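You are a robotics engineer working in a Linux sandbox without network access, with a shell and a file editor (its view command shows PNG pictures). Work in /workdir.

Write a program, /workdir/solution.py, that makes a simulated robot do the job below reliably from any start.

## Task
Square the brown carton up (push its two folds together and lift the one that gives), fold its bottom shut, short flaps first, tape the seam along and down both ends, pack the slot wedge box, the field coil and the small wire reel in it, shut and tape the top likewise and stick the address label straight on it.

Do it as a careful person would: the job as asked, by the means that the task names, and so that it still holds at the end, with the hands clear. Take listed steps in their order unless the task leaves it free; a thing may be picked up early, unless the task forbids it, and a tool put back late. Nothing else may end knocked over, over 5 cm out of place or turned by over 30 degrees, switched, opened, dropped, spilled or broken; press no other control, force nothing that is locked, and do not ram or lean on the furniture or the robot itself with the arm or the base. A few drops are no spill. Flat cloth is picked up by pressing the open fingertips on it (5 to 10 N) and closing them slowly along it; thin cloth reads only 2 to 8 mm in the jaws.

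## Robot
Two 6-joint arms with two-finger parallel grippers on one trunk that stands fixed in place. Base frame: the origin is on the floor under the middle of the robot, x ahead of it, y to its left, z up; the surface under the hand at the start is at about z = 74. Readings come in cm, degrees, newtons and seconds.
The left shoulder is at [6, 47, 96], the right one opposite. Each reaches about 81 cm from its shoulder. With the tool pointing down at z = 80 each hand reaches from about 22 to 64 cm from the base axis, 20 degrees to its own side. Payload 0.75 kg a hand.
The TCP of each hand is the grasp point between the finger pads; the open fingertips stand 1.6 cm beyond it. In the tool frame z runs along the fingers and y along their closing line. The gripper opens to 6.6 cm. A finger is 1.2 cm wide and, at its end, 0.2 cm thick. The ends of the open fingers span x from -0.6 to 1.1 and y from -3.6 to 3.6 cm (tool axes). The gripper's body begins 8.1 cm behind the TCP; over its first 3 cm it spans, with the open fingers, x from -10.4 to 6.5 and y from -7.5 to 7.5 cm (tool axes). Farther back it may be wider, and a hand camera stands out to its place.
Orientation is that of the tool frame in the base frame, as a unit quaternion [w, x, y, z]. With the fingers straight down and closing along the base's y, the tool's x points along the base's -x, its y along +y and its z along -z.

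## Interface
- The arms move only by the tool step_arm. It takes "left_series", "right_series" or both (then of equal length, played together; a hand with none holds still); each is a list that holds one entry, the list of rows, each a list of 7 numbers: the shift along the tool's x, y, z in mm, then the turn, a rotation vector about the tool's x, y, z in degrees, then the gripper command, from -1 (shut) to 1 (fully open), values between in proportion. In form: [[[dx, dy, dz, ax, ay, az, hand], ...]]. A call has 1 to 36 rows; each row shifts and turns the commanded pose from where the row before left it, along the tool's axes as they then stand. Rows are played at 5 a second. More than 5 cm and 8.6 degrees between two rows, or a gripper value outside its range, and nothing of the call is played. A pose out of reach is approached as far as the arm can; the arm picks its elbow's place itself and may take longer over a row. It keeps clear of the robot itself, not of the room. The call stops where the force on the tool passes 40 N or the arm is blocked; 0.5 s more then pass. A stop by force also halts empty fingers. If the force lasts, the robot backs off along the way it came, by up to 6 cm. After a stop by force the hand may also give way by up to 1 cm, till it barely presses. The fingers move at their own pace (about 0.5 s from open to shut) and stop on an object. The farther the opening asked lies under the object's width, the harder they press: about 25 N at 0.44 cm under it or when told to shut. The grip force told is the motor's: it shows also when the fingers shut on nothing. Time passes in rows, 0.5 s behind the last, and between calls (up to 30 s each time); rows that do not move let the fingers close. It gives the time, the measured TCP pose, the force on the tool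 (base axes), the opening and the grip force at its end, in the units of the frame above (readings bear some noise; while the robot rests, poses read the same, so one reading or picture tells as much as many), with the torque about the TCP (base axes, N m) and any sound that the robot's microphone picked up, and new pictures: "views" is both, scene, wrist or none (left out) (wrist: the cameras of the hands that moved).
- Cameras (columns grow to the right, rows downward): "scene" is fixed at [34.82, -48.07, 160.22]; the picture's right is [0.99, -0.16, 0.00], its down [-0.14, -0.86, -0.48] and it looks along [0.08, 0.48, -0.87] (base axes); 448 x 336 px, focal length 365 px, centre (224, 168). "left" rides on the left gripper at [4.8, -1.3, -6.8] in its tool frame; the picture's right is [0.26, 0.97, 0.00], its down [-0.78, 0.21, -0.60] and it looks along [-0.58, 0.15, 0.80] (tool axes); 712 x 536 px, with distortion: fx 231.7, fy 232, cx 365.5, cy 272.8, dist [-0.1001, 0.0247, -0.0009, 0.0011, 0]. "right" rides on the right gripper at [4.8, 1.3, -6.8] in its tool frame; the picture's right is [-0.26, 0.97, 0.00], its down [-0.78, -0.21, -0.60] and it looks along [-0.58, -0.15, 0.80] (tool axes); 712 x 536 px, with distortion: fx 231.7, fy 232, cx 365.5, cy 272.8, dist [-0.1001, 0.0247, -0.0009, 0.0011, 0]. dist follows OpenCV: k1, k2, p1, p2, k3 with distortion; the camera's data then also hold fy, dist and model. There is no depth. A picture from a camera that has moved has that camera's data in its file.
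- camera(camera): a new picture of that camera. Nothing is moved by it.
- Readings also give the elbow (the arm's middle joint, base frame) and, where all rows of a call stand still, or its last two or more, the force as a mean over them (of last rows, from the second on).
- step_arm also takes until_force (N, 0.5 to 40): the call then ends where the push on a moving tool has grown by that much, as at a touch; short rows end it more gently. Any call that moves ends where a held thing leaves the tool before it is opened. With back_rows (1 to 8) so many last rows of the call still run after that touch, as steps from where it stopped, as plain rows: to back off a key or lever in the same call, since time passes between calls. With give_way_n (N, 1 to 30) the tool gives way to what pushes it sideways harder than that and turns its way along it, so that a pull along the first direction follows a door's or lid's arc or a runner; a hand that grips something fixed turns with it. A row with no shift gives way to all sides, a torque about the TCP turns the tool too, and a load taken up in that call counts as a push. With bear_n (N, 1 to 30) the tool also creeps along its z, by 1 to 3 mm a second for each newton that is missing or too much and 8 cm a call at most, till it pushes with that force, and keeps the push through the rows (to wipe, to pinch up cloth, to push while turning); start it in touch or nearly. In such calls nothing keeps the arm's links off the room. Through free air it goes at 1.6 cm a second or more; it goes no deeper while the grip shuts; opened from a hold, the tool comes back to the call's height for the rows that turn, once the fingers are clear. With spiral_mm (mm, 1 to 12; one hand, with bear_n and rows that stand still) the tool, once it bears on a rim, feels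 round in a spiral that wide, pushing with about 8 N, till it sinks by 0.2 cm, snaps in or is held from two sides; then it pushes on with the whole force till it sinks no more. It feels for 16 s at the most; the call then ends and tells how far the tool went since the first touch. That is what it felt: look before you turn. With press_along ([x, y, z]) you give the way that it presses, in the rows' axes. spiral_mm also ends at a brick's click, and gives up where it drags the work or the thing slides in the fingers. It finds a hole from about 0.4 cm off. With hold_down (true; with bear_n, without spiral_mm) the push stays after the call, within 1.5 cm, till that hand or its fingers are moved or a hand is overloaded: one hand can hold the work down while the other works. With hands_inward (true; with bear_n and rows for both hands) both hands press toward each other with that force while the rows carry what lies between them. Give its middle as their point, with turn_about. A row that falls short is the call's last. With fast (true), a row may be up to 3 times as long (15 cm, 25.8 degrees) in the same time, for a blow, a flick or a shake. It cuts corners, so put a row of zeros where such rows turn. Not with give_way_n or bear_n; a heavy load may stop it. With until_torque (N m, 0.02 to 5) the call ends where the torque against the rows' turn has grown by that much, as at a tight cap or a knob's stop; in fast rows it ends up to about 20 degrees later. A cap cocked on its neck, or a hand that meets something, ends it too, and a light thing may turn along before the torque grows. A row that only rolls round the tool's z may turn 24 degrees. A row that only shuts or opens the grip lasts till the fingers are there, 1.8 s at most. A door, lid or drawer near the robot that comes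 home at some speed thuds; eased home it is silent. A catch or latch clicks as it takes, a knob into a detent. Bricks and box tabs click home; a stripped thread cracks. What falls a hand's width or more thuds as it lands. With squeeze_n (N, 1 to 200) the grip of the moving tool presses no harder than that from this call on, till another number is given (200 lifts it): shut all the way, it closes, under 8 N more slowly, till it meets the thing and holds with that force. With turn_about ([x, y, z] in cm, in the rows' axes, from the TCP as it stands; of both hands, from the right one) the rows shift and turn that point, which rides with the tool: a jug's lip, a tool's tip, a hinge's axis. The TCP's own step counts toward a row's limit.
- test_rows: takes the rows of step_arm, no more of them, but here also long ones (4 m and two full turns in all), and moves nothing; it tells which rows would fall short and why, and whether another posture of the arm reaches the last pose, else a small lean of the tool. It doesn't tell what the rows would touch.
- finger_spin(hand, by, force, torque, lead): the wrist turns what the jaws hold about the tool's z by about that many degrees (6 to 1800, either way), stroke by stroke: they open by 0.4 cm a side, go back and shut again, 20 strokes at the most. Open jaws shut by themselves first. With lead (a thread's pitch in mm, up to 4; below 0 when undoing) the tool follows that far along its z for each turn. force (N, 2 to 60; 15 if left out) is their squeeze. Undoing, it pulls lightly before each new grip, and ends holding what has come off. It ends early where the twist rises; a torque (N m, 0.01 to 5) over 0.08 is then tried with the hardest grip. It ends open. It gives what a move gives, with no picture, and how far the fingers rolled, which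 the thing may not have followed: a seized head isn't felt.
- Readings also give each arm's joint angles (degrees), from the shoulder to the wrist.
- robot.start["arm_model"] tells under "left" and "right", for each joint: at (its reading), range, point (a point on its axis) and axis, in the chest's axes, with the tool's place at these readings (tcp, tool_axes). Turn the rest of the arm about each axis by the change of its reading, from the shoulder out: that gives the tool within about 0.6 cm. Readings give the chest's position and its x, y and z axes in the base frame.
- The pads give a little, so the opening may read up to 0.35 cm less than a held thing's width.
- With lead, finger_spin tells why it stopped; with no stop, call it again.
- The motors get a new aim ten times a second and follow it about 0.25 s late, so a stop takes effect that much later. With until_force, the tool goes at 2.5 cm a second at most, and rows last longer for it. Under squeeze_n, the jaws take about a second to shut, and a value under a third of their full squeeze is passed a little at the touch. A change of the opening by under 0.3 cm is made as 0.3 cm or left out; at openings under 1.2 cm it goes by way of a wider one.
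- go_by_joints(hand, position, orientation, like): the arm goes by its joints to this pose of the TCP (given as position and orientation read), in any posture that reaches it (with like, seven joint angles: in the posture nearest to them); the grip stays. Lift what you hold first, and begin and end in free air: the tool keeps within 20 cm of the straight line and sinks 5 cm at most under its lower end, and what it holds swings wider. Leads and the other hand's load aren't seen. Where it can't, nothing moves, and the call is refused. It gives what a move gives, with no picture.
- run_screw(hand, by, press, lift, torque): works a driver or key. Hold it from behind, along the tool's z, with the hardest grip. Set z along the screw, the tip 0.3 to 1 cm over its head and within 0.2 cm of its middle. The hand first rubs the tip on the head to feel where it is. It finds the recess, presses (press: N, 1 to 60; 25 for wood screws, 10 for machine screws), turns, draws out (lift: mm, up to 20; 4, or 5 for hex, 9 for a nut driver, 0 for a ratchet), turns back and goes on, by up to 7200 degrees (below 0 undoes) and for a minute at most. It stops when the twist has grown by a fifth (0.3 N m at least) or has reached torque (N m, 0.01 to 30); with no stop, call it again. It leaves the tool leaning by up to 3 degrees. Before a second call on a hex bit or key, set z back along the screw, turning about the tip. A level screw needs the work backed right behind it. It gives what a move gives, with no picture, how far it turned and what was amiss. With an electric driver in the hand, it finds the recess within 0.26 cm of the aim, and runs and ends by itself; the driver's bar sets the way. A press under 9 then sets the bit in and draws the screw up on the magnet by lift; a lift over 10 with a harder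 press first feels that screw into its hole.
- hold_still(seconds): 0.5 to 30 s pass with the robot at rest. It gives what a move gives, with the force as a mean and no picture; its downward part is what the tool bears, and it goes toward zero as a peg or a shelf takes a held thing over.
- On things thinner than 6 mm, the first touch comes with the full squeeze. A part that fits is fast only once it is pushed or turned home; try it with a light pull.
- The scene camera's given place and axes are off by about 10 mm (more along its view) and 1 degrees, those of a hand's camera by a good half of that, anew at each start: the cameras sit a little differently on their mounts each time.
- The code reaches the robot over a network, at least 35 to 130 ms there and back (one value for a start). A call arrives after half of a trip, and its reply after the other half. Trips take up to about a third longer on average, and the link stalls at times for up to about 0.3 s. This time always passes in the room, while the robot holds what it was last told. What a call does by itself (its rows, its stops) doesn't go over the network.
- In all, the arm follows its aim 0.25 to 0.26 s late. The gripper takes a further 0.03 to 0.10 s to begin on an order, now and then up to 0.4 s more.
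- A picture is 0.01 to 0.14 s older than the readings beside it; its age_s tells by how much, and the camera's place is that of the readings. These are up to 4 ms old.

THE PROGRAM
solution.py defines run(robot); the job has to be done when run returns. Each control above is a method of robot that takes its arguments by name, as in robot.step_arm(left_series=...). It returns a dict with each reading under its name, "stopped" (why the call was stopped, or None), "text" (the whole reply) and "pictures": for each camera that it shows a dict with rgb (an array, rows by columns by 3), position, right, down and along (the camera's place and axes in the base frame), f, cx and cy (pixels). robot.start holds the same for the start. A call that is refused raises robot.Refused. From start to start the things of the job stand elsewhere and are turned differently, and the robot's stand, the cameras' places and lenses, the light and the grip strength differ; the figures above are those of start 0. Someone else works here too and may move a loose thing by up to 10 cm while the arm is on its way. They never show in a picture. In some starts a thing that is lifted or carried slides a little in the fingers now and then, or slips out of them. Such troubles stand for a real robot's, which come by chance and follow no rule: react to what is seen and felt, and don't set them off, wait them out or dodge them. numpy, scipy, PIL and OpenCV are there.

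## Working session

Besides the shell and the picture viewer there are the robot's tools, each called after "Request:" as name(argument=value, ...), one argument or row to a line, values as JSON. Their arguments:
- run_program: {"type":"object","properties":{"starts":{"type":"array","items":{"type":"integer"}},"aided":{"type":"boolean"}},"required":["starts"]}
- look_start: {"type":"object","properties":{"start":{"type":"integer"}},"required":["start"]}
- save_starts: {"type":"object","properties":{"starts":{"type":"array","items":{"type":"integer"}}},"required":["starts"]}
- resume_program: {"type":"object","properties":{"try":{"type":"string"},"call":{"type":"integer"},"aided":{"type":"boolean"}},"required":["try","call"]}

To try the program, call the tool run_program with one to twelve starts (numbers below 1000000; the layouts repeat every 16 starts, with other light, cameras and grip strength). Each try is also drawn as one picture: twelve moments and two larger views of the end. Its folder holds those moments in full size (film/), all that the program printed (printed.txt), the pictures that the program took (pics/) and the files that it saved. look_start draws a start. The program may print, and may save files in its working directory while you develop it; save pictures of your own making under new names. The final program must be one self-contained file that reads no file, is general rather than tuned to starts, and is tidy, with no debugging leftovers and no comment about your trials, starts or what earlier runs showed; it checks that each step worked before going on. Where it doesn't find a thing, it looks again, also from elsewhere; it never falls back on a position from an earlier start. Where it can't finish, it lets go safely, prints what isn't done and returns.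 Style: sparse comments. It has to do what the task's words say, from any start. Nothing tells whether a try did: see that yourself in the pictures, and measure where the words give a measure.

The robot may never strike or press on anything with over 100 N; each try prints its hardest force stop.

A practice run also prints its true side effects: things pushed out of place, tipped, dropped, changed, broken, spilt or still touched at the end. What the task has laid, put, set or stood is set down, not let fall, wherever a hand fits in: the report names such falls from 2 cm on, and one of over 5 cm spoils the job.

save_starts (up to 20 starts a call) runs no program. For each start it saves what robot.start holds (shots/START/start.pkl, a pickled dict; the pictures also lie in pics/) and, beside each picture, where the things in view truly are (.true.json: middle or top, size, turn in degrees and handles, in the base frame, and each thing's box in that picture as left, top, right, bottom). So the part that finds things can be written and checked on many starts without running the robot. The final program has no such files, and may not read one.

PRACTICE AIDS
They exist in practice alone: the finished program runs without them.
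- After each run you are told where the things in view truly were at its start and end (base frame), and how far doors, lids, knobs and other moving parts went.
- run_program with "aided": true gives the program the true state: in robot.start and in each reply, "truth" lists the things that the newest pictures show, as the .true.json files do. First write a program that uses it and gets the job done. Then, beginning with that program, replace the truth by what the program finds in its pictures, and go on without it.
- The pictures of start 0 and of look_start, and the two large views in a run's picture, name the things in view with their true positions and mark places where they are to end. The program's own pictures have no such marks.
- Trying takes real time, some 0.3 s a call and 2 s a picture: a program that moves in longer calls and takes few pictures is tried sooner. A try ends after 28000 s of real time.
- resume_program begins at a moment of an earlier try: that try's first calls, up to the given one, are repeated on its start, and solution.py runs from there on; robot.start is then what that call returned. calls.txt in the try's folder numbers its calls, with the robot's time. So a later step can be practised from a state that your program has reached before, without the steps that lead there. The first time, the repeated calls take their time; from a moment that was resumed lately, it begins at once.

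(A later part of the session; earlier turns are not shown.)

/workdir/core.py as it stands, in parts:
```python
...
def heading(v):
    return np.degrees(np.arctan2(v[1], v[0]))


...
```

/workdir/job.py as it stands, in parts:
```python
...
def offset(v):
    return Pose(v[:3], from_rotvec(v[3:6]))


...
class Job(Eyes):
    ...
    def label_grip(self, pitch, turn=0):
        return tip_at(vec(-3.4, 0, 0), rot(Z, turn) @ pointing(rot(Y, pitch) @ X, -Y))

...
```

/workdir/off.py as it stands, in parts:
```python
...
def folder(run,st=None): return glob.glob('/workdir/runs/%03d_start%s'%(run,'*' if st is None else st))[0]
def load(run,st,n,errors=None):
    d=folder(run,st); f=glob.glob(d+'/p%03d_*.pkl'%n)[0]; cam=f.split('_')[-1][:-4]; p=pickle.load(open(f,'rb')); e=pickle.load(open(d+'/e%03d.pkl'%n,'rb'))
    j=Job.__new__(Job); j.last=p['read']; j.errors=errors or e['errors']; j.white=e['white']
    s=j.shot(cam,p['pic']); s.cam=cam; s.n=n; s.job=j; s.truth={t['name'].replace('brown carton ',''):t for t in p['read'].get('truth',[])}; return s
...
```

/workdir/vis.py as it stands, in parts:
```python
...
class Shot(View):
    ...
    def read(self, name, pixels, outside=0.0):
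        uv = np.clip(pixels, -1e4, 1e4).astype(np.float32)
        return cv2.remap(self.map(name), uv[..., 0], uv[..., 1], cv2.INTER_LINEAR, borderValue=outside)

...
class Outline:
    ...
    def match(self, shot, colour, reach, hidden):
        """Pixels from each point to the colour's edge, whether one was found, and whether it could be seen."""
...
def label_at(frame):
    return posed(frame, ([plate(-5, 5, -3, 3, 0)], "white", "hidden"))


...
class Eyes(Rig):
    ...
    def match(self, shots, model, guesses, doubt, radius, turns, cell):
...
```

```bash
cd /workdir && awk '/^>> label2/,/checkpoint label2/' runs/081_start29/log.txt | cut -c1-260 | head -60; echo; for s in 28 31 35; do awk '/^>> label2/,/checkpoint label2/' runs/081_start$s/log.txt | grep -E "FIT|LABEL|reach" | sed -E 's/ (bo|to|le|ri|fr|ba)[a-z]*=[-0-9.]+//g' | cut -c1-230; done
```

```text
>> label2
#393 mv t=590.0 | R[24.1 -24.0 94.7] F[3 10 -1] w5.0
   FIT feeder [394, 395] [33.2 -30.9 12.1] grade 0.88 [[200, 228], [214, 242]] surprise 2 TRUE address l [34.0 -30.5] -77
#396 mv t=596.0 | R[25.8 -30.5 92.5] F[3 8 0] w3.6
#397 mv t=597.5 | R[25.4 -31.3 83.7] F[1 3 3] w3.6
#398 mv t=598.3 | R[25.6 -31.1 84.0] F[-0 -1 -9] w3.6
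#399 mv t=599.5 | R[26.6 -31.2 82.7] F[-4 -6 4] w3.6 right hand out of reach, approached as far as the arm can: row 3 (row 3: the arm would meet the robot's body; short by 0.6 cm and 0.0 degrees)
   ~ pinch #400 batf=90.3 frtf=90.4 letf=93.6 ritf=93.1 | carton [39.9 0.6 79.2] yaw -33 tilt 90 pe gun [55.4 -35.8 76.9] yaw 86 tilt 0 lag [-0.0 0.1 -0.3] [0.0 0.0 0.0] 
#401 mv t=601.2 | R[26.6 -31.1 82.7] F[-3 -5 3] w0.0
#402 mv t=604.6 | R[28.1 -30.3 96.4] F[2 0 -7] w0.0
   ~ peeled #404 batf=90.3 frtf=90.4 letf=93.6 ritf=93.1 | carton [39.9 0.6 79.2] yaw -33 tilt 90 pe gun [55.4 -35.8 76.9] yaw 86 tilt 0 lag [-0.0 0.1 -0.3] [0.0 0.0 0.0] LABEL [-11.7 21.6 -2.9] yaw 46 tilt 0 z [81.4, 81.6]
#405 mv t=605.9 | L[27.2 13.3 101.5] F[-0 1 -7] w6.6
#406 mv t=613.5 | L[39.9 -0.2 104.4] F[-15 15 -8] w6.6
#407 mv t=616.5 | R[30.0 -5.7 91.6] F[-2 -15 1] w0.0
   FIT box [408, 409] [0.0 0.0 0.0 0.0 0.0 0.0] grade 0.00 [[0, 51], [0, 40]] surprise 0 
#410 mv t=617.5 | R[30.0 -5.5 94.1] F[0 -0 -6] w0.0
#411 mv t=622.3 | R[23.7 -24.2 94.7] F[3 11 1] w0.0
   FIT feeder [412, 413] [33.3 -30.8 12.1] grade 0.88 [[196, 232], [219, 240]] surprise 2 TRUE address l [34.0 -30.5] -77
#414 mv t=628.1 | R[25.9 -30.6 92.3] F[2 9 -1] w3.6
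#415 mv t=629.5 | R[25.4 -31.2 83.8] F[-0 2 4] w3.6
#416 mv t=630.7 | R[26.6 -31.3 82.6] F[-4 -6 3] w3.6 right hand out of reach, approached as far as the arm can: row 3 (row 3: the arm would meet the robot's body; short by 0.7 cm and 0.0 degrees)
   ~ pinch #417 batf=90.3 frtf=90.4 letf=93.6 ritf=93.1 | carton [39.9 0.6 79.2] yaw -33 tilt 90 pe gun [55.4 -35.8 76.9] yaw 86 tilt 0 lag [-0.1 0.1 0.3] [0.0 0.0 0.0] 
#418 mv t=632.4 | R[26.6 -31.1 82.6] F[-3 -4 3] w0.0
#419 mv t=635.8 | R[28.1 -30.3 96.6] F[1 1 -7] w0.0
   ~ peeled #421 batf=90.3 frtf=90.4 letf=93.6 ritf=93.1 | carton [39.9 0.6 79.2] yaw -33 tilt 90 pe gun [55.4 -35.8 76.9] yaw 86 tilt 0 lag [-0.1 0.1 0.3] [0.0 0.0 0.0] LABEL [-11.7 21.6 -2.9] yaw 46 tilt 0 z [81.4, 81.6]
#422 mv t=639.0 | L[39.9 -0.3 104.3] F[-7 8 -2] w6.6
#423 mv t=642.0 | R[29.9 -5.6 91.7] F[-1 -14 2] w0.0
   FIT box [424, 425] [0.0 0.0 0.0 0.0 0.0 0.0] grade 0.00 [[0, 50], [0, 40]] surprise 0 
#426 mv t=643.1 | R[29.9 -5.6 94.2] F[1 0 -7] w0.0
#427 mv t=647.9 | R[23.7 -24.1 94.6] F[3 10 0] w0.0
   FIT feeder [428, 429] [33.3 -30.8 12.1] grade 0.89 [[200, 232], [222, 242]] surprise 1 TRUE address l [34.0 -30.5] -77
#430 mv t=653.7 | R[25.9 -30.4 92.4] F[2 10 -0] w3.6
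#431 mv t=655.3 | R[25.4 -31.4 83.6] F[1 0 2] w3.6
#432 mv t=656.1 | R[25.6 -31.0 84.2] F[1 -1 -8] w3.6
#433 mv t=657.3 | R[26.8 -31.3 82.6] F[-3 -6 4] w3.6 right hand out of reach, approached as far as the arm can: row 3 (row 3: the arm would meet the robot's body; short by 0.5 cm and 0.0 degrees)
   ~ pinch #434 batf=90.3 frtf=90.4 letf=93.6 ritf=93.1 | carton [39.9 0.6 79.2] yaw -33 tilt 90 pe gun [55.4 -35.8 76.9] yaw 86 tilt 0 lag [-0.1 0.0 0.1] [0.0 0.0 0.0] 
#435 mv t=659.0 | R[26.7 -31.2 82.5] F[-6 -7 6] w0.4
#436 mv t=662.3 | R[28.1 -30.1 96.6] F[1 1 -8] w0.0
   ~ peeled #438 batf=90.3 frtf=90.4 letf=93.6 ritf=93.1 | carton [39.9 0.6 79.2] yaw -33 tilt 90 pe gun [55.4 -35.8 76.9] yaw 86 tilt 0 lag [-0.1 0.0 0.1] [0.0 0.0 0.0] LABEL [-11.0 22.1 7.7] yaw 41 tilt 54 z [87.9, 96.3]
#439 mv t=665.5 | L[39.9 -0.0 104.0] F[10 -9 3] w6.6
#440 mv t=668.6 | R[29.8 -5.7 91.7] F[-3 -14 1] w0.0
   FIT box [441, 442] [0.7 0.7 0.3 -3.8 -0.9 6.4] grade 0.99 [[52, 53], [46, 46]] surprise 0 
#443 mv t=669.8 | R[29.7 -5.2 91.2] F[-3 -16 3] w0.0
   ~ aligned #445 batf=90.3 frtf=90.4 letf=93.6 ritf=93.1 | carton [39.9 0.6 79.2] yaw -33 tilt 90 pe gun [55.4 -35.8 76.9] yaw 86 tilt 0 lag [-0.1 -0.0 -0.0] [0.0 0.0 0.0] LABEL [-0.3 3.2 4.7] yaw -1 tilt 35 z [86.3, 92.0]
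#446 mv t=672.3 | R[29.5 -5.2 85.2] F[-3 -16 6] w0.0
#447 mv t=677.8 | L[36.8 -9.1 95.1] F[2 -1 4] w2.6
#448 mv t=679.0 | L[36.7 -9.1 89.0] F[2 -2 4] w2.6
#449 mv t=680.8 | L[36.8 -9.0 86.8] F[2 3 24] w2.7
   ~ pressed #451 batf=90.3 frtf=90.4 letf=93.6 ritf=93.1 | carton [39.9 0.7 79.2] yaw -33 tilt 90 pe gun [55.4 -35.8 76.9] yaw 86 tilt 0 lag [-0.1 -0.0 -0.9] [-0.1 -0.0 -0.0] LABEL [-0.8 3.2 0.7] yaw -1 tilt 0 z [84.4, 85.8]
#452 mv t=682.4 | R[29.6 -5.2 85.0] F[-1 -6 4] w1.4
#453 mv t=684.6 | R[26.7 -3.1 85.3] F[2 8 -5] w1.4
#454 mv t=686.0 | R[25.9 -2.4 93.5] F[0 1 -6] w1.4
#455 mv t=689.0 | R[32.1 -29.1 103.3] F[7 6 4] w1.4
#456 mv t=690.6 | L[34.4 -7.5 87.7] F[12 -14 -4] w2.6
#457 mv t=692.0 | L[34.5 -7.5 86.8] F[1 2 18] w2.6
#458 mv t=693.2 | L[32.4 -6.2 88.4] F[10 -14 -5] w2.6
#459 mv t=694.8 | L[32.4 -6.1 86.7] F[1 2 20] w2.6
#460 mv t=696.4 | L[32.5 -6.2 96.0] F[1 -0 -7] w2.6
#461 mv t=697.4 | L[32.5 -6.2 101.5] F[2 -2 -6] w2.6
#462 mv t=702.8 | L[40.0 -0.0 104.6] F[-4 4 -1] w2.6

   FIT feeder [410, 411] [34.8 -29.4 -0.3] grade 0.87 [[210, 242], [228, 262]] surprise 3 TRUE address l [34.7 -29.2] -90
   ~ peeled #419 | carton [39.7 0.6 79.2] yaw -33 tilt 90 pe gun [55.4 -37.6 76.9] yaw 94 tilt 0 lag [-0.1 0.1 -0.4] [0.0 0.0 0.0] LABEL [-11.5 21.1 8.3] yaw 28 tilt 54 z [88.7, 96.7]
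   FIT box [423, 424] [0.1 0.0 0.4 -0.6 -0.4 -0.6] grade 0.99 [[50, 51], [43, 43]] surprise 0 
   ~ aligned #427 | carton [39.7 0.6 79.2] yaw -33 tilt 90 pe gun [55.4 -37.6 76.9] yaw 94 tilt 0 lag [-0.0 0.0 0.0] [0.0 0.0 0.0] LABEL [-0.4 3.1 4.7] yaw 1 tilt 36 z [86.4, 91.9]
   ~ pressed #434 | carton [39.7 0.6 79.2] yaw -33 tilt 90 pe gun [55.4 -37.6 76.9] yaw 94 tilt 0 lag [-0.1 0.0 -1.0] [0.1 0.1 -0.2] LABEL [-0.9 3.3 0.7] yaw 1 tilt 0 z [84.4, 85.9]
   FIT box [446, 447] [34.6 -9.1 -32.3] grade 0.99 [[30, 31], [56, 56]] surprise 0 TRUE address l [34.5 -9.1] -122
   ~ done #449 | carton [39.7 0.6 79.2] yaw -33 tilt 90 pe gun [55.4 -37.6 76.9] yaw 94 tilt 0 lag [0.0 0.0 0.0] [0.1 0.0 0.1] LABEL [-0.8 3.3 0.2] yaw 1 tilt 0 z [84.4, 84.7]
   FIT feeder [456, 457] [36.7 -28.7 -12.0] grade 0.73 [[139, 280], [268, 281]] surprise 6 TRUE address l [36.8 -28.8] -102
   ~ peeled #465 | carton [39.9 0.4 79.2] yaw -32 tilt 90 pe gun [60.3 -37.8 76.9] yaw 94 tilt 0 lag [-0.1 0.1 -0.3] [0.0 0.0 0.0] LABEL [-11.7 19.3 8.3] yaw 18 tilt 54 z [88.8, 96.7]
   FIT box [469, 470] [-0.0 -0.2 0.4 -0.9 -0.3 -2.7] grade 0.99 [[45, 46], [45, 45]] surprise 0 
   ~ aligned #473 | carton [39.9 0.4 79.2] yaw -32 tilt 90 pe gun [60.3 -37.8 76.9] yaw 94 tilt 0 lag [-0.0 0.0 0.0] [0.0 0.0 0.0] LABEL [-0.5 3.1 4.6] yaw 1 tilt 34 z [86.3, 91.7]
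   ~ pressed #479 | carton [39.9 0.4 79.2] yaw -32 tilt 90 pe gun [60.3 -37.8 76.9] yaw 94 tilt 0 lag [-0.3 -0.1 -0.9] [0.1 -0.0 -0.3] LABEL [-1.0 3.1 0.7] yaw 1 tilt 0 z [84.4, 85.8]
#483 mv t=742.2 | R[27.4 -4.5 94.2] F[1 9 -4] w1.4 right hand out of reach, approached as far as the arm can: row 1 (row 1: the arm would meet the other arm; short by 1.7 cm and 3.0 degrees)
#485 mv t=744.7 | L[33.3 -8.8 86.8] F[0 -1 4] w2.5 left hand out of reach, approached as far as the arm can: row 1 (row 1: the arm would meet the other arm; short by 0.4 cm and 0.0 degrees)
#487 mv t=746.8 | L[31.5 -7.4 87.1] F[7 -12 -2] w2.5 left hand out of reach, approached as far as the arm can: row 1 (row 1: the arm would meet the other arm; short by 2.0 cm and 1.0 degrees)
   FIT box [491, 492] [35.0 -9.2 -30.5] grade 1.00 [[42, 42], [56, 56]] surprise 2 TRUE address l [35.0 -9.4] -121
   ~ done #494 | carton [39.9 0.4 79.2] yaw -32 tilt 90 lag [0.0 0.0 0.0] [0.0 0.1 -0.3] LABEL [-0.9 3.2 0.1] yaw 1 tilt 0 z [84.4, 84.6]
   FIT feeder [345, 346] [33.9 -32.7 -9.9] grade 0.93 [[255, 268], [247, 270]] surprise 3 TRUE address l [33.7 -32.3] -100
   ~ peeled #355 | carton [40.0 0.8 79.2] yaw -34 tilt 90 pe gun [56.8 -40.7 76.9] yaw 80 tilt 0 lag [-0.1 0.1 -0.3] [0.0 0.0 0.0] LABEL [-11.8 23.8 8.5] yaw 23 tilt 53 z [89.0, 96.8]
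   FIT box [359, 360] [1.1 0.1 0.1 -1.5 11.0 -6.4] grade 0.87 [[50, 55], [45, 54]] surprise 0 
   ~ aligned #364 | carton [40.0 0.8 79.2] yaw -34 tilt 90 pe gun [56.8 -40.7 76.9] yaw 80 tilt 0 lag [-0.1 -0.0 0.0] [0.0 0.0 0.0] LABEL [0.9 3.3 4.9] yaw 8 tilt 35 z [86.6, 92.1]
   ~ pressed #370 | carton [40.0 0.8 79.2] yaw -34 tilt 90 pe gun [56.8 -40.7 76.9] yaw 80 tilt 0 lag [-0.2 0.0 -0.9] [-0.1 -0.0 -0.3] LABEL [0.3 3.0 1.0] yaw 9 tilt 7 z [84.5, 86.3]
   FIT box [382, 383] [34.1 -8.4 -26.0] grade 1.00 [[56, 56], [56, 56]] surprise 0 TRUE address l [33.8 -8.1] -115
   ~ done #385 | carton [40.1 0.7 79.2] yaw -34 tilt 90 pe gun [56.8 -40.7 76.9] yaw 80 tilt 0 lag [0.0 0.0 0.0] [0.1 0.1 0.0] LABEL [0.5 3.1 0.1] yaw 9 tilt 0 z [84.4, 84.6]
```

```bash
cd /workdir && tail -14 runs/081_start37/log.txt | cut -c1-250; echo; grep -n -B8 -A12 "left the tool" runs/081_start30/log.txt | awk '/lying_gun/,0' | cut -c1-200 | head -30
```

```text
#377 mv t=559.0 | R[13.2 8.2 100.2] F[3 -19 -7] w2.2 heard: rip
#378 mv t=560.0 | R[12.0 9.1 99.9] F[5 -21 -5] w2.2
   ~ beyond #379 batf=90.3 frtf=90.3 letf=90.2 ritf=90 | carton [39.4 0.2 79.2] yaw -32 tilt 90 pe gun [18.1 5.7 97.1] yaw -31 tilt 91 lag [-0.2 -0.2 -0.3] [0.0 0.0 0.0] ROLLER read [12.7 0.2 0.7] true [12.8 -1.3 0.3] tq -0.6
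#380 mv t=561.9 | R[13.9 8.5 96.5] F[-6 3 1] w2.3 heard: rip
   ~ down #381 batf=90.3 frtf=90.3 letf=90.2 ritf=90 | carton [39.5 0.2 79.2] yaw -32 tilt 90 pe gun [19.9 5.1 93.3] yaw -29 tilt 91 lag [-0.2 -0.2 -0.3] [-0.8 0.1 -0.0] ROLLER read [10.6 -0.0 -2.4] true [12.0 -2.0 -4.1] tq -1.3
#382 mv t=564.0 | R[17.9 5.7 99.0] F[-8 22 -4] w2.3 heard: snap
#383 mv t=565.6 | R[21.3 3.5 100.8] F[-6 20 1] w2.3
   ~ cut #384 batf=90.3 frtf=90.3 letf=90.2 ritf=90 | carton [39.5 0.2 79.2] yaw -32 tilt 90 pe gun [25.2 1.6 95.1] yaw -23 tilt 93 lag [-0.2 -0.2 -0.3] [-0.3 -0.1 -0.2] ROLLER read [10.9 -0.2 -3.5] true [13.0 -2.1 -4.3] tq -0.9
#385 mv t=567.7 | R[15.9 6.9 100.2] F[1 -16 -6] w2.3
#386 mv t=572.4 | R[39.6 -20.4 115.9] F[-8 -6 -12] w2.2
#387 mv t=574.2 | L[42.4 2.1 90.8] F[2 -0 -7] w6.6
#388 mv t=577.3 | L[28.1 13.4 84.8] F[5 -2 -10] w6.6
#389 mv t=582.8 | R[65.2 -44.7 93.3] F[-25 6 -4] w2.2
FAILED tape the right hand cannot reach [ 65. -45.  82.] 

371-   FIT lying_gun [403, 404] [57.7 -38.1 93.1] grade 0.76 [[354, 436], [258, 368]] surprise 6 TRUE blue tape [57.4 -37.6] 93
372-#405 mv t=602.0 | R[59.4 -43.2 79.9] F[-11 -0 4] w5.0
373-#406 mv t=603.5 | R[59.3 -43.4 76.7] F[-11 1 4] w5.0
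374-#407 mv t=605.1 | R[59.5 -43.5 76.7] F[-16 3 4] w2.2
375:#408 mv t=607.7 | R[59.7 -43.4 85.1] F[-4 0 1] w0.0 stopped in row 7 (right hand): the held thing left the tool; the commanded pose is now the measured one
376-#409 mv t=609.3 | R[59.4 -43.2 95.5] F[3 0 -6] w0.0
377-#410 mv t=610.5 | R[59.4 -43.4 95.7] F[-6 1 -2] w4.9
378-#411 mv t=613.5 | R[59.3 -43.6 87.4] F[2 -1 4] w4.9
379-   FIT lying_gun [412, 413] [58.9 -39.3 93.9] grade 0.78 [[362, 446], [336, 446]] surprise 5 TRUE blue tape [58.7 -38.8] 94
380-#414 mv t=615.4 | R[60.7 -44.7 79.9] F[-17 2 4] w4.9
381-#415 mv t=616.6 | R[60.9 -44.7 77.3] F[-5 1 3] w4.9
382-#416 mv t=617.4 | R[60.6 -44.4 76.7] F[-18 3 4] w4.9
383-#417 mv t=618.3 | R[60.8 -44.4 76.9] F[-17 4 2] w4.9
384-#418 mv t=619.7 | R[60.8 -44.4 76.9] F[-11 2 3] w2.2
385-#419 mv t=621.7 | R[60.7 -44.5 84.2] F[10 -2 -11] w2.2
386-#420 mv t=623.3 | R[60.9 -44.5 95.2] F[-2 0 -10] w2.2
387-#421 mv t=628.7 | L[31.9 -5.0 94.5] F[-3 12 1] w6.6
```

```bash
cd /workdir && grep -H "~ signs" runs/081_start*/log.txt | sed -E 's/runs.081_start//; s/.log.txt: +~ signs//; s/ #.*//; s/0\././g; s/,//g'
```

```text
28 [.63 .67 .68 .69 .6 .44 .31 .34 .37 .39 .43 .35 .43 .85 .86]
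28 [.64 .66 .65 .66 .58 .37 .3 .32 .34 .37 .4 .54 .55 .0 .75]
28 [.59 .64 .68 .67 .6 .38 .31 .32 .33 .36 .4 .52 .53 .87 .78]
29 [.7 .7 .7 .68 .61 .4 .33 .35 .37 .4 .44 .37 .36 .85 .86]
29 [.21 .69 .7 .69 .61 .4 .34 .35 .37 .38 .43 .0 .03 .88 .76]
29 [.67 .69 .69 .68 .63 .42 .34 .34 .36 .37 .4 .45 .49 .88 .78]
30 [.69 .66 .64 .63 .61 .6 .58 .59 .58 .59 .59 .44 .43 .94 .9]
30 [.66 .65 .65 .65 .6 .58 .58 .57 .57 .57 .6 .44 .54 .0 .01]
30 [.64 .63 .64 .62 .59 .6 .58 .58 .58 .56 .59 .49 .56 .01 .0]
31 [.71 .7 .69 .66 .61 .6 .59 .57 .56 .54 .52 .37 .35 .86 .86]
31 [.67 .7 .71 .7 .61 .59 .58 .56 .54 .51 .49 .47 .52 .87 .75]
31 [.67 .68 .68 .69 .6 .59 .58 .56 .54 .51 .5 .44 .52 .86 .76]
31 [.68 .68 .68 .68 .61 .59 .58 .57 .55 .51 .49 .45 .49 .87 .76]
33 [.68 .68 .68 .62 .59 .59 .59 .58 .6 .6 .61 .37 .34 .88 .92]
35 [.62 .72 .72 .67 .58 .49 .45 .4 .34 .38 .41 .38 .39 .83 .85]
35 [.66 .67 .66 .65 .59 .46 .42 .38 .32 .33 .37 .5 .54 .88 .77]
37 [.58 .64 .67 .65 .59 .37 .23 .25 .29 .34 .38 .36 .34 .82 .85]
37 [.23 .64 .65 .6 .53 .32 .27 .28 .3 .32 .35 .0 .0 .9 .82]
38 [.63 .62 .63 .65 .6 .59 .59 .6 .6 .61 .6 .43 .4 .85 .85]
39 [.66 .66 .65 .65 .62 .61 .6 .59 .58 .54 .53 .46 .49 .86 .85]
```

```bash
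cd /workdir && python3 - <<'EOF'
from off import *
import itertools
# feeder fit from the pinch posture
for st,n in ((29,400),(28,None),(31,None),(35,None)):
    L=open(folder(81,st)+'/log.txt').read()
    n=int(re.findall(r'~ pinch #(\d+)',L)[0]); f=re.findall(r'FIT feeder \[(\d+), (\d+)\] \[([^\]]*)\].*TRUE address l (.*)',L)[1]
    s=load(81,st,n); j=s.job
    v=vec(*map(float,f[2].split()))
    fit=j.match([s],feeder,v,(3,3,10),3,range(-6,7,6),0.7)
    print(st,n,'first',v,'near',fit.values,fit.grades.tolist(),'true',f[3])
# in-hand fit multi-start
for st in (28,29,31,35):
    L=open(folder(81,st)+'/log.txt').read(); L=L[L.index('>> label2'):]
    a,b=map(int,[m for m in re.findall(r'FIT box \[(\d+), (\d+)\] \[[^\]]*\] grade ([.\d]+)',L) if float(m[2])>.5][0][:2])
    for x,yaw in itertools.product((-.8,0,.8),(-8,0,8)):
        S=[load(81,st,a),load(81,st,b)]; j=S[1].job
        hanging=j.at('right')@j.label_grip(-9).inv(); model=lambda v: label_at(hanging@offset(v))
        fit=Fit(j.errors,S,model,vec(x,0,0,0,0,yaw),(1,1.5,1,8,10,15),np.zeros(6),reach=2)
        print(st,x,yaw,fit.values,'%.2f'%fit.grade,fit.count,'head %.1f'%heading((hanging@offset(fit.values)).R[:,0]))
EOF
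```

```text
29 400 first [ 33.2 -30.9  12.1] near [ 33.5 -30.6  12.8] [[197, 272]] true [34.0 -30.5] -77
28 415 first [ 34.8 -29.4  -0.3] near [ 35.1 -29.3   0.6] [[185, 260]] true [34.7 -29.2] -90
31 461 first [ 36.7 -28.7 -12. ] near [ 37.  -28.6 -11.6] [[198, 268]] true [36.8 -28.8] -102
35 351 first [ 33.9 -32.7  -9.9] near [ 34.  -32.7 -10.1] [[186, 268]] true [33.7 -32.3] -100
28 -0.8 -8 [ 0.1  0.   0.4 -0.6 -0.4 -0.6] 0.99 93 head -33.9
28 -0.8 0 [ 0.1  0.   0.4 -0.6 -0.4 -0.6] 0.99 93 head -33.9
28 -0.8 8 [ 0.1  0.   0.4 -0.6 -0.4 -0.6] 0.99 93 head -33.9
28 0 -8 [ 0.1  0.   0.4 -0.6 -0.4 -0.6] 0.99 93 head -33.9
28 0 0 [ 0.1  0.   0.4 -0.6 -0.4 -0.6] 0.99 93 head -33.9
28 0 8 [ 0.1  0.   0.4 -0.6 -0.4 -0.6] 0.99 93 head -33.9
28 0.8 -8 [ 0.1  0.   0.4 -0.6 -0.4 -0.6] 0.99 93 head -33.9
28 0.8 0 [ 0.1  0.   0.4 -0.6 -0.4 -0.6] 0.99 93 head -33.9
28 0.8 8 [ 0.1  0.   0.4 -0.6 -0.4 -0.6] 0.99 93 head -33.9
29 -0.8 -8 [ 0.6  0.7  0.3 -3.8 -0.9  6.4] 0.99 97 head -26.4
29 -0.8 0 [ 0.7  0.7  0.3 -3.8 -0.9  6.4] 0.99 98 head -26.5
29 -0.8 8 [ 0.6  0.7  0.3 -3.8 -0.9  6.4] 0.99 97 head -26.4
29 0 -8 [ 0.7  0.7  0.3 -3.8 -0.9  6.4] 0.99 98 head -26.5
29 0 0 [ 0.7  0.7  0.3 -3.8 -0.9  6.3] 1.00 98 head -26.5
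29 0 8 [ 0.7  0.7  0.3 -3.8 -0.9  6.4] 0.99 98 head -26.5
29 0.8 -8 [ 0.6  0.7  0.3 -3.8 -0.9  6.4] 0.99 97 head -26.4
29 0.8 0 [ 0.7  0.7  0.3 -3.8 -0.9  6.4] 0.99 98 head -26.5
29 0.8 8 [ 0.6  0.7  0.3 -3.8 -0.9  6.4] 0.99 97 head -26.5
31 -0.8 -8 [-0.  -0.2  0.4 -0.9 -0.3 -2.7] 0.99 90 head -35.5
31 -0.8 0 [-0.  -0.2  0.4 -0.9 -0.3 -2.7] 0.99 90 head -35.5
31 -0.8 8 [-0.  -0.2  0.4 -0.9 -0.3 -2.7] 0.99 90 head -35.5
31 0 -8 [-0.  -0.2  0.4 -0.9 -0.3 -2.7] 0.99 90 head -35.5
31 0 0 [-0.  -0.2  0.4 -0.9 -0.3 -2.7] 0.99 90 head -35.5
31 0 8 [-0.  -0.2  0.4 -0.9 -0.3 -2.7] 0.99 90 head -35.5
31 0.8 -8 [-0.  -0.2  0.4 -0.9 -0.3 -2.7] 0.99 90 head -35.5
31 0.8 0 [-0.  -0.2  0.4 -0.9 -0.3 -2.7] 0.99 90 head -35.5
31 0.8 8 [-0.  -0.2  0.4 -0.9 -0.3 -2.7] 0.99 90 head -35.5
35 -0.8 -8 [-0.1  0.  -0.  -0.7  0.2 -1.6] 0.99 92 head -36.5
35 -0.8 0 [-0.1  0.  -0.  -0.7  0.2 -1.6] 0.99 92 head -36.5
35 -0.8 8 [-0.1  0.  -0.  -0.7  0.2 -1.6] 0.99 92 head -36.6
35 0 -8 [ 1.1  0.1  0.1 -1.5 11.  -6.4] 0.87 95 head -43.9
35 0 0 [ 1.   0.1  0.1 -1.4 10.7 -6.4] 0.86 94 head -43.8
35 0 8 [ 1.1  0.1  0.1 -1.4 10.9 -6.6] 0.88 95 head -44.1
35 0.8 -8 [ 1.1  0.1  0.1 -1.5 11.  -6.4] 0.87 95 head -43.9
35 0.8 0 [ 1.1  0.1  0.1 -1.4 10.8 -6.3] 0.87 94 head -43.7
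35 0.8 8 [ 1.1  0.1  0.1 -1.5 11.  -6.4] 0.87 95 head -43.9
```

```bash
cd /workdir && python3 - <<'EOF'
import glob,pickle,re,numpy as np
for d in sorted(glob.glob('runs/081_start*')+glob.glob('runs/079_start*')):
    last={}; out=[]
    for f in sorted(glob.glob(d+'/p[0-9]*_*.pkl')):
        n=int(re.findall(r'/p(\d+)_',f)[0])
        for t in pickle.load(open(f,'rb'))['read'].get('truth',[]):
            k=t['name']
            if 'centre' not in t or ('carton' in k and k!='brown carton') : continue
            c=np.array(t['centre'])
            if k in last and np.linalg.norm(c[:2]-last[k][:2])>1.5 and abs(c[2]-last[k][2])<.3 and c[2]<83 and not (k=='brown carton' and n>13): out.append('%s #%d %s->%s'%(k[:12],n,last[k][:2],c[:2]))
            last[k]=c
    print(d[5:],'; '.join(out)[:400])
EOF
```

```text
079_start16 
079_start17 
079_start18 
079_start19 
079_start20 
079_start21 
079_start22 
079_start23 
079_start24 
079_start25 
079_start26 
079_start27 
081_start28 
081_start29 
081_start30 blue tape gu #412 [ 57.4 -37.6]->[ 58.7 -38.8]
081_start31 
081_start32 
081_start33 
081_start34 
081_start35 
081_start36 
081_start37 
081_start38 
081_start39 
```

```bash
cd /workdir && python3 - <<'EOF'
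import glob,pickle,re,json,numpy as np
for d in sorted(glob.glob('runs/081_start*')+glob.glob('runs/079_start*')):
    st=int(d.split('start')[1]); T={}
    for c in ('scene','left','right'):
        for t in json.load(open(f'shots/{st%16}/pics/000_{c}.true.json'))['things']: T[t['name']]=t
    out=[]; seen=set()
    for f in sorted(glob.glob(d+'/p[0-9]*_*.pkl'))[:6]:
        for t in pickle.load(open(f,'rb'))['read'].get('truth',[]):
            k=t['name']
            if 'centre' in t and k in T and k not in seen:
                seen.add(k); dd=np.linalg.norm(np.array(t['centre'])-T[k]['centre'])
                if dd>.5: out.append('%s %.1f'%(k,dd))
    print(st,len(seen),out[:6])
print({k:(t.get('centre'),t.get('yaw')) for k,t in T.items() if 'carton ' not in k})
EOF
grep -n -E "FIT lying_gun" runs/081_start31/log.txt | cut -c1-150
```

```text
16 15 []
17 15 []
18 15 []
19 15 []
20 15 []
21 15 []
22 15 []
23 15 []
24 15 []
25 15 []
26 15 []
27 15 []
28 15 []
29 15 []
30 15 []
31 15 []
32 15 []
33 15 []
34 15 []
35 15 []
36 15 []
37 15 []
38 15 []
39 15 []
{'brown carton': ([43.4, 7.6, 74.2], -73.0), 'slot wedge box': ([41.4, 30.9, 76.1], -90.0), 'field coil': ([50.4, 35.8, 76.2], -90.0), 'small wire reel': ([50.4, 26.0, 76.5], -90.0), 'address label': ([36.4, -30.2, 81.5], -77.0), 'packing board': ([46.2, 30.9, 74.3], -90.0), 'label feeder': ([39.6, -29.5, 77.7], -77.0)}
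8:   FIT lying_gun [4, 8] [58.1 -39.8 95.5] grade 0.83 [[129, 169], [372, 432]] surprise 6 TRUE blue tape [58.3 -40.1] 95
94:   FIT lying_gun [97, 98] [58.4 -39.7 95.7] grade 0.83 [[326, 344], [270, 376]] surprise 8 TRUE blue tape [58.3 -40.1] 95
260:   FIT lying_gun [282, 283] [58.7 -39.1 95.2] grade 0.82 [[336, 366], [268, 372]] surprise 4 TRUE blue tape [58.6 -39.6] 95
314:   FIT lying_gun [341, 342] [59.1 -38.4 93.7] grade 0.84 [[358, 372], [266, 372]] surprise 3 TRUE blue tape [59.1 -38.9] 93
367:   FIT lying_gun [399, 400] [59.8 -37.8 95.0] grade 0.82 [[382, 400], [312, 444]] surprise 2 TRUE blue tape [59.8 -38.3] 95
```

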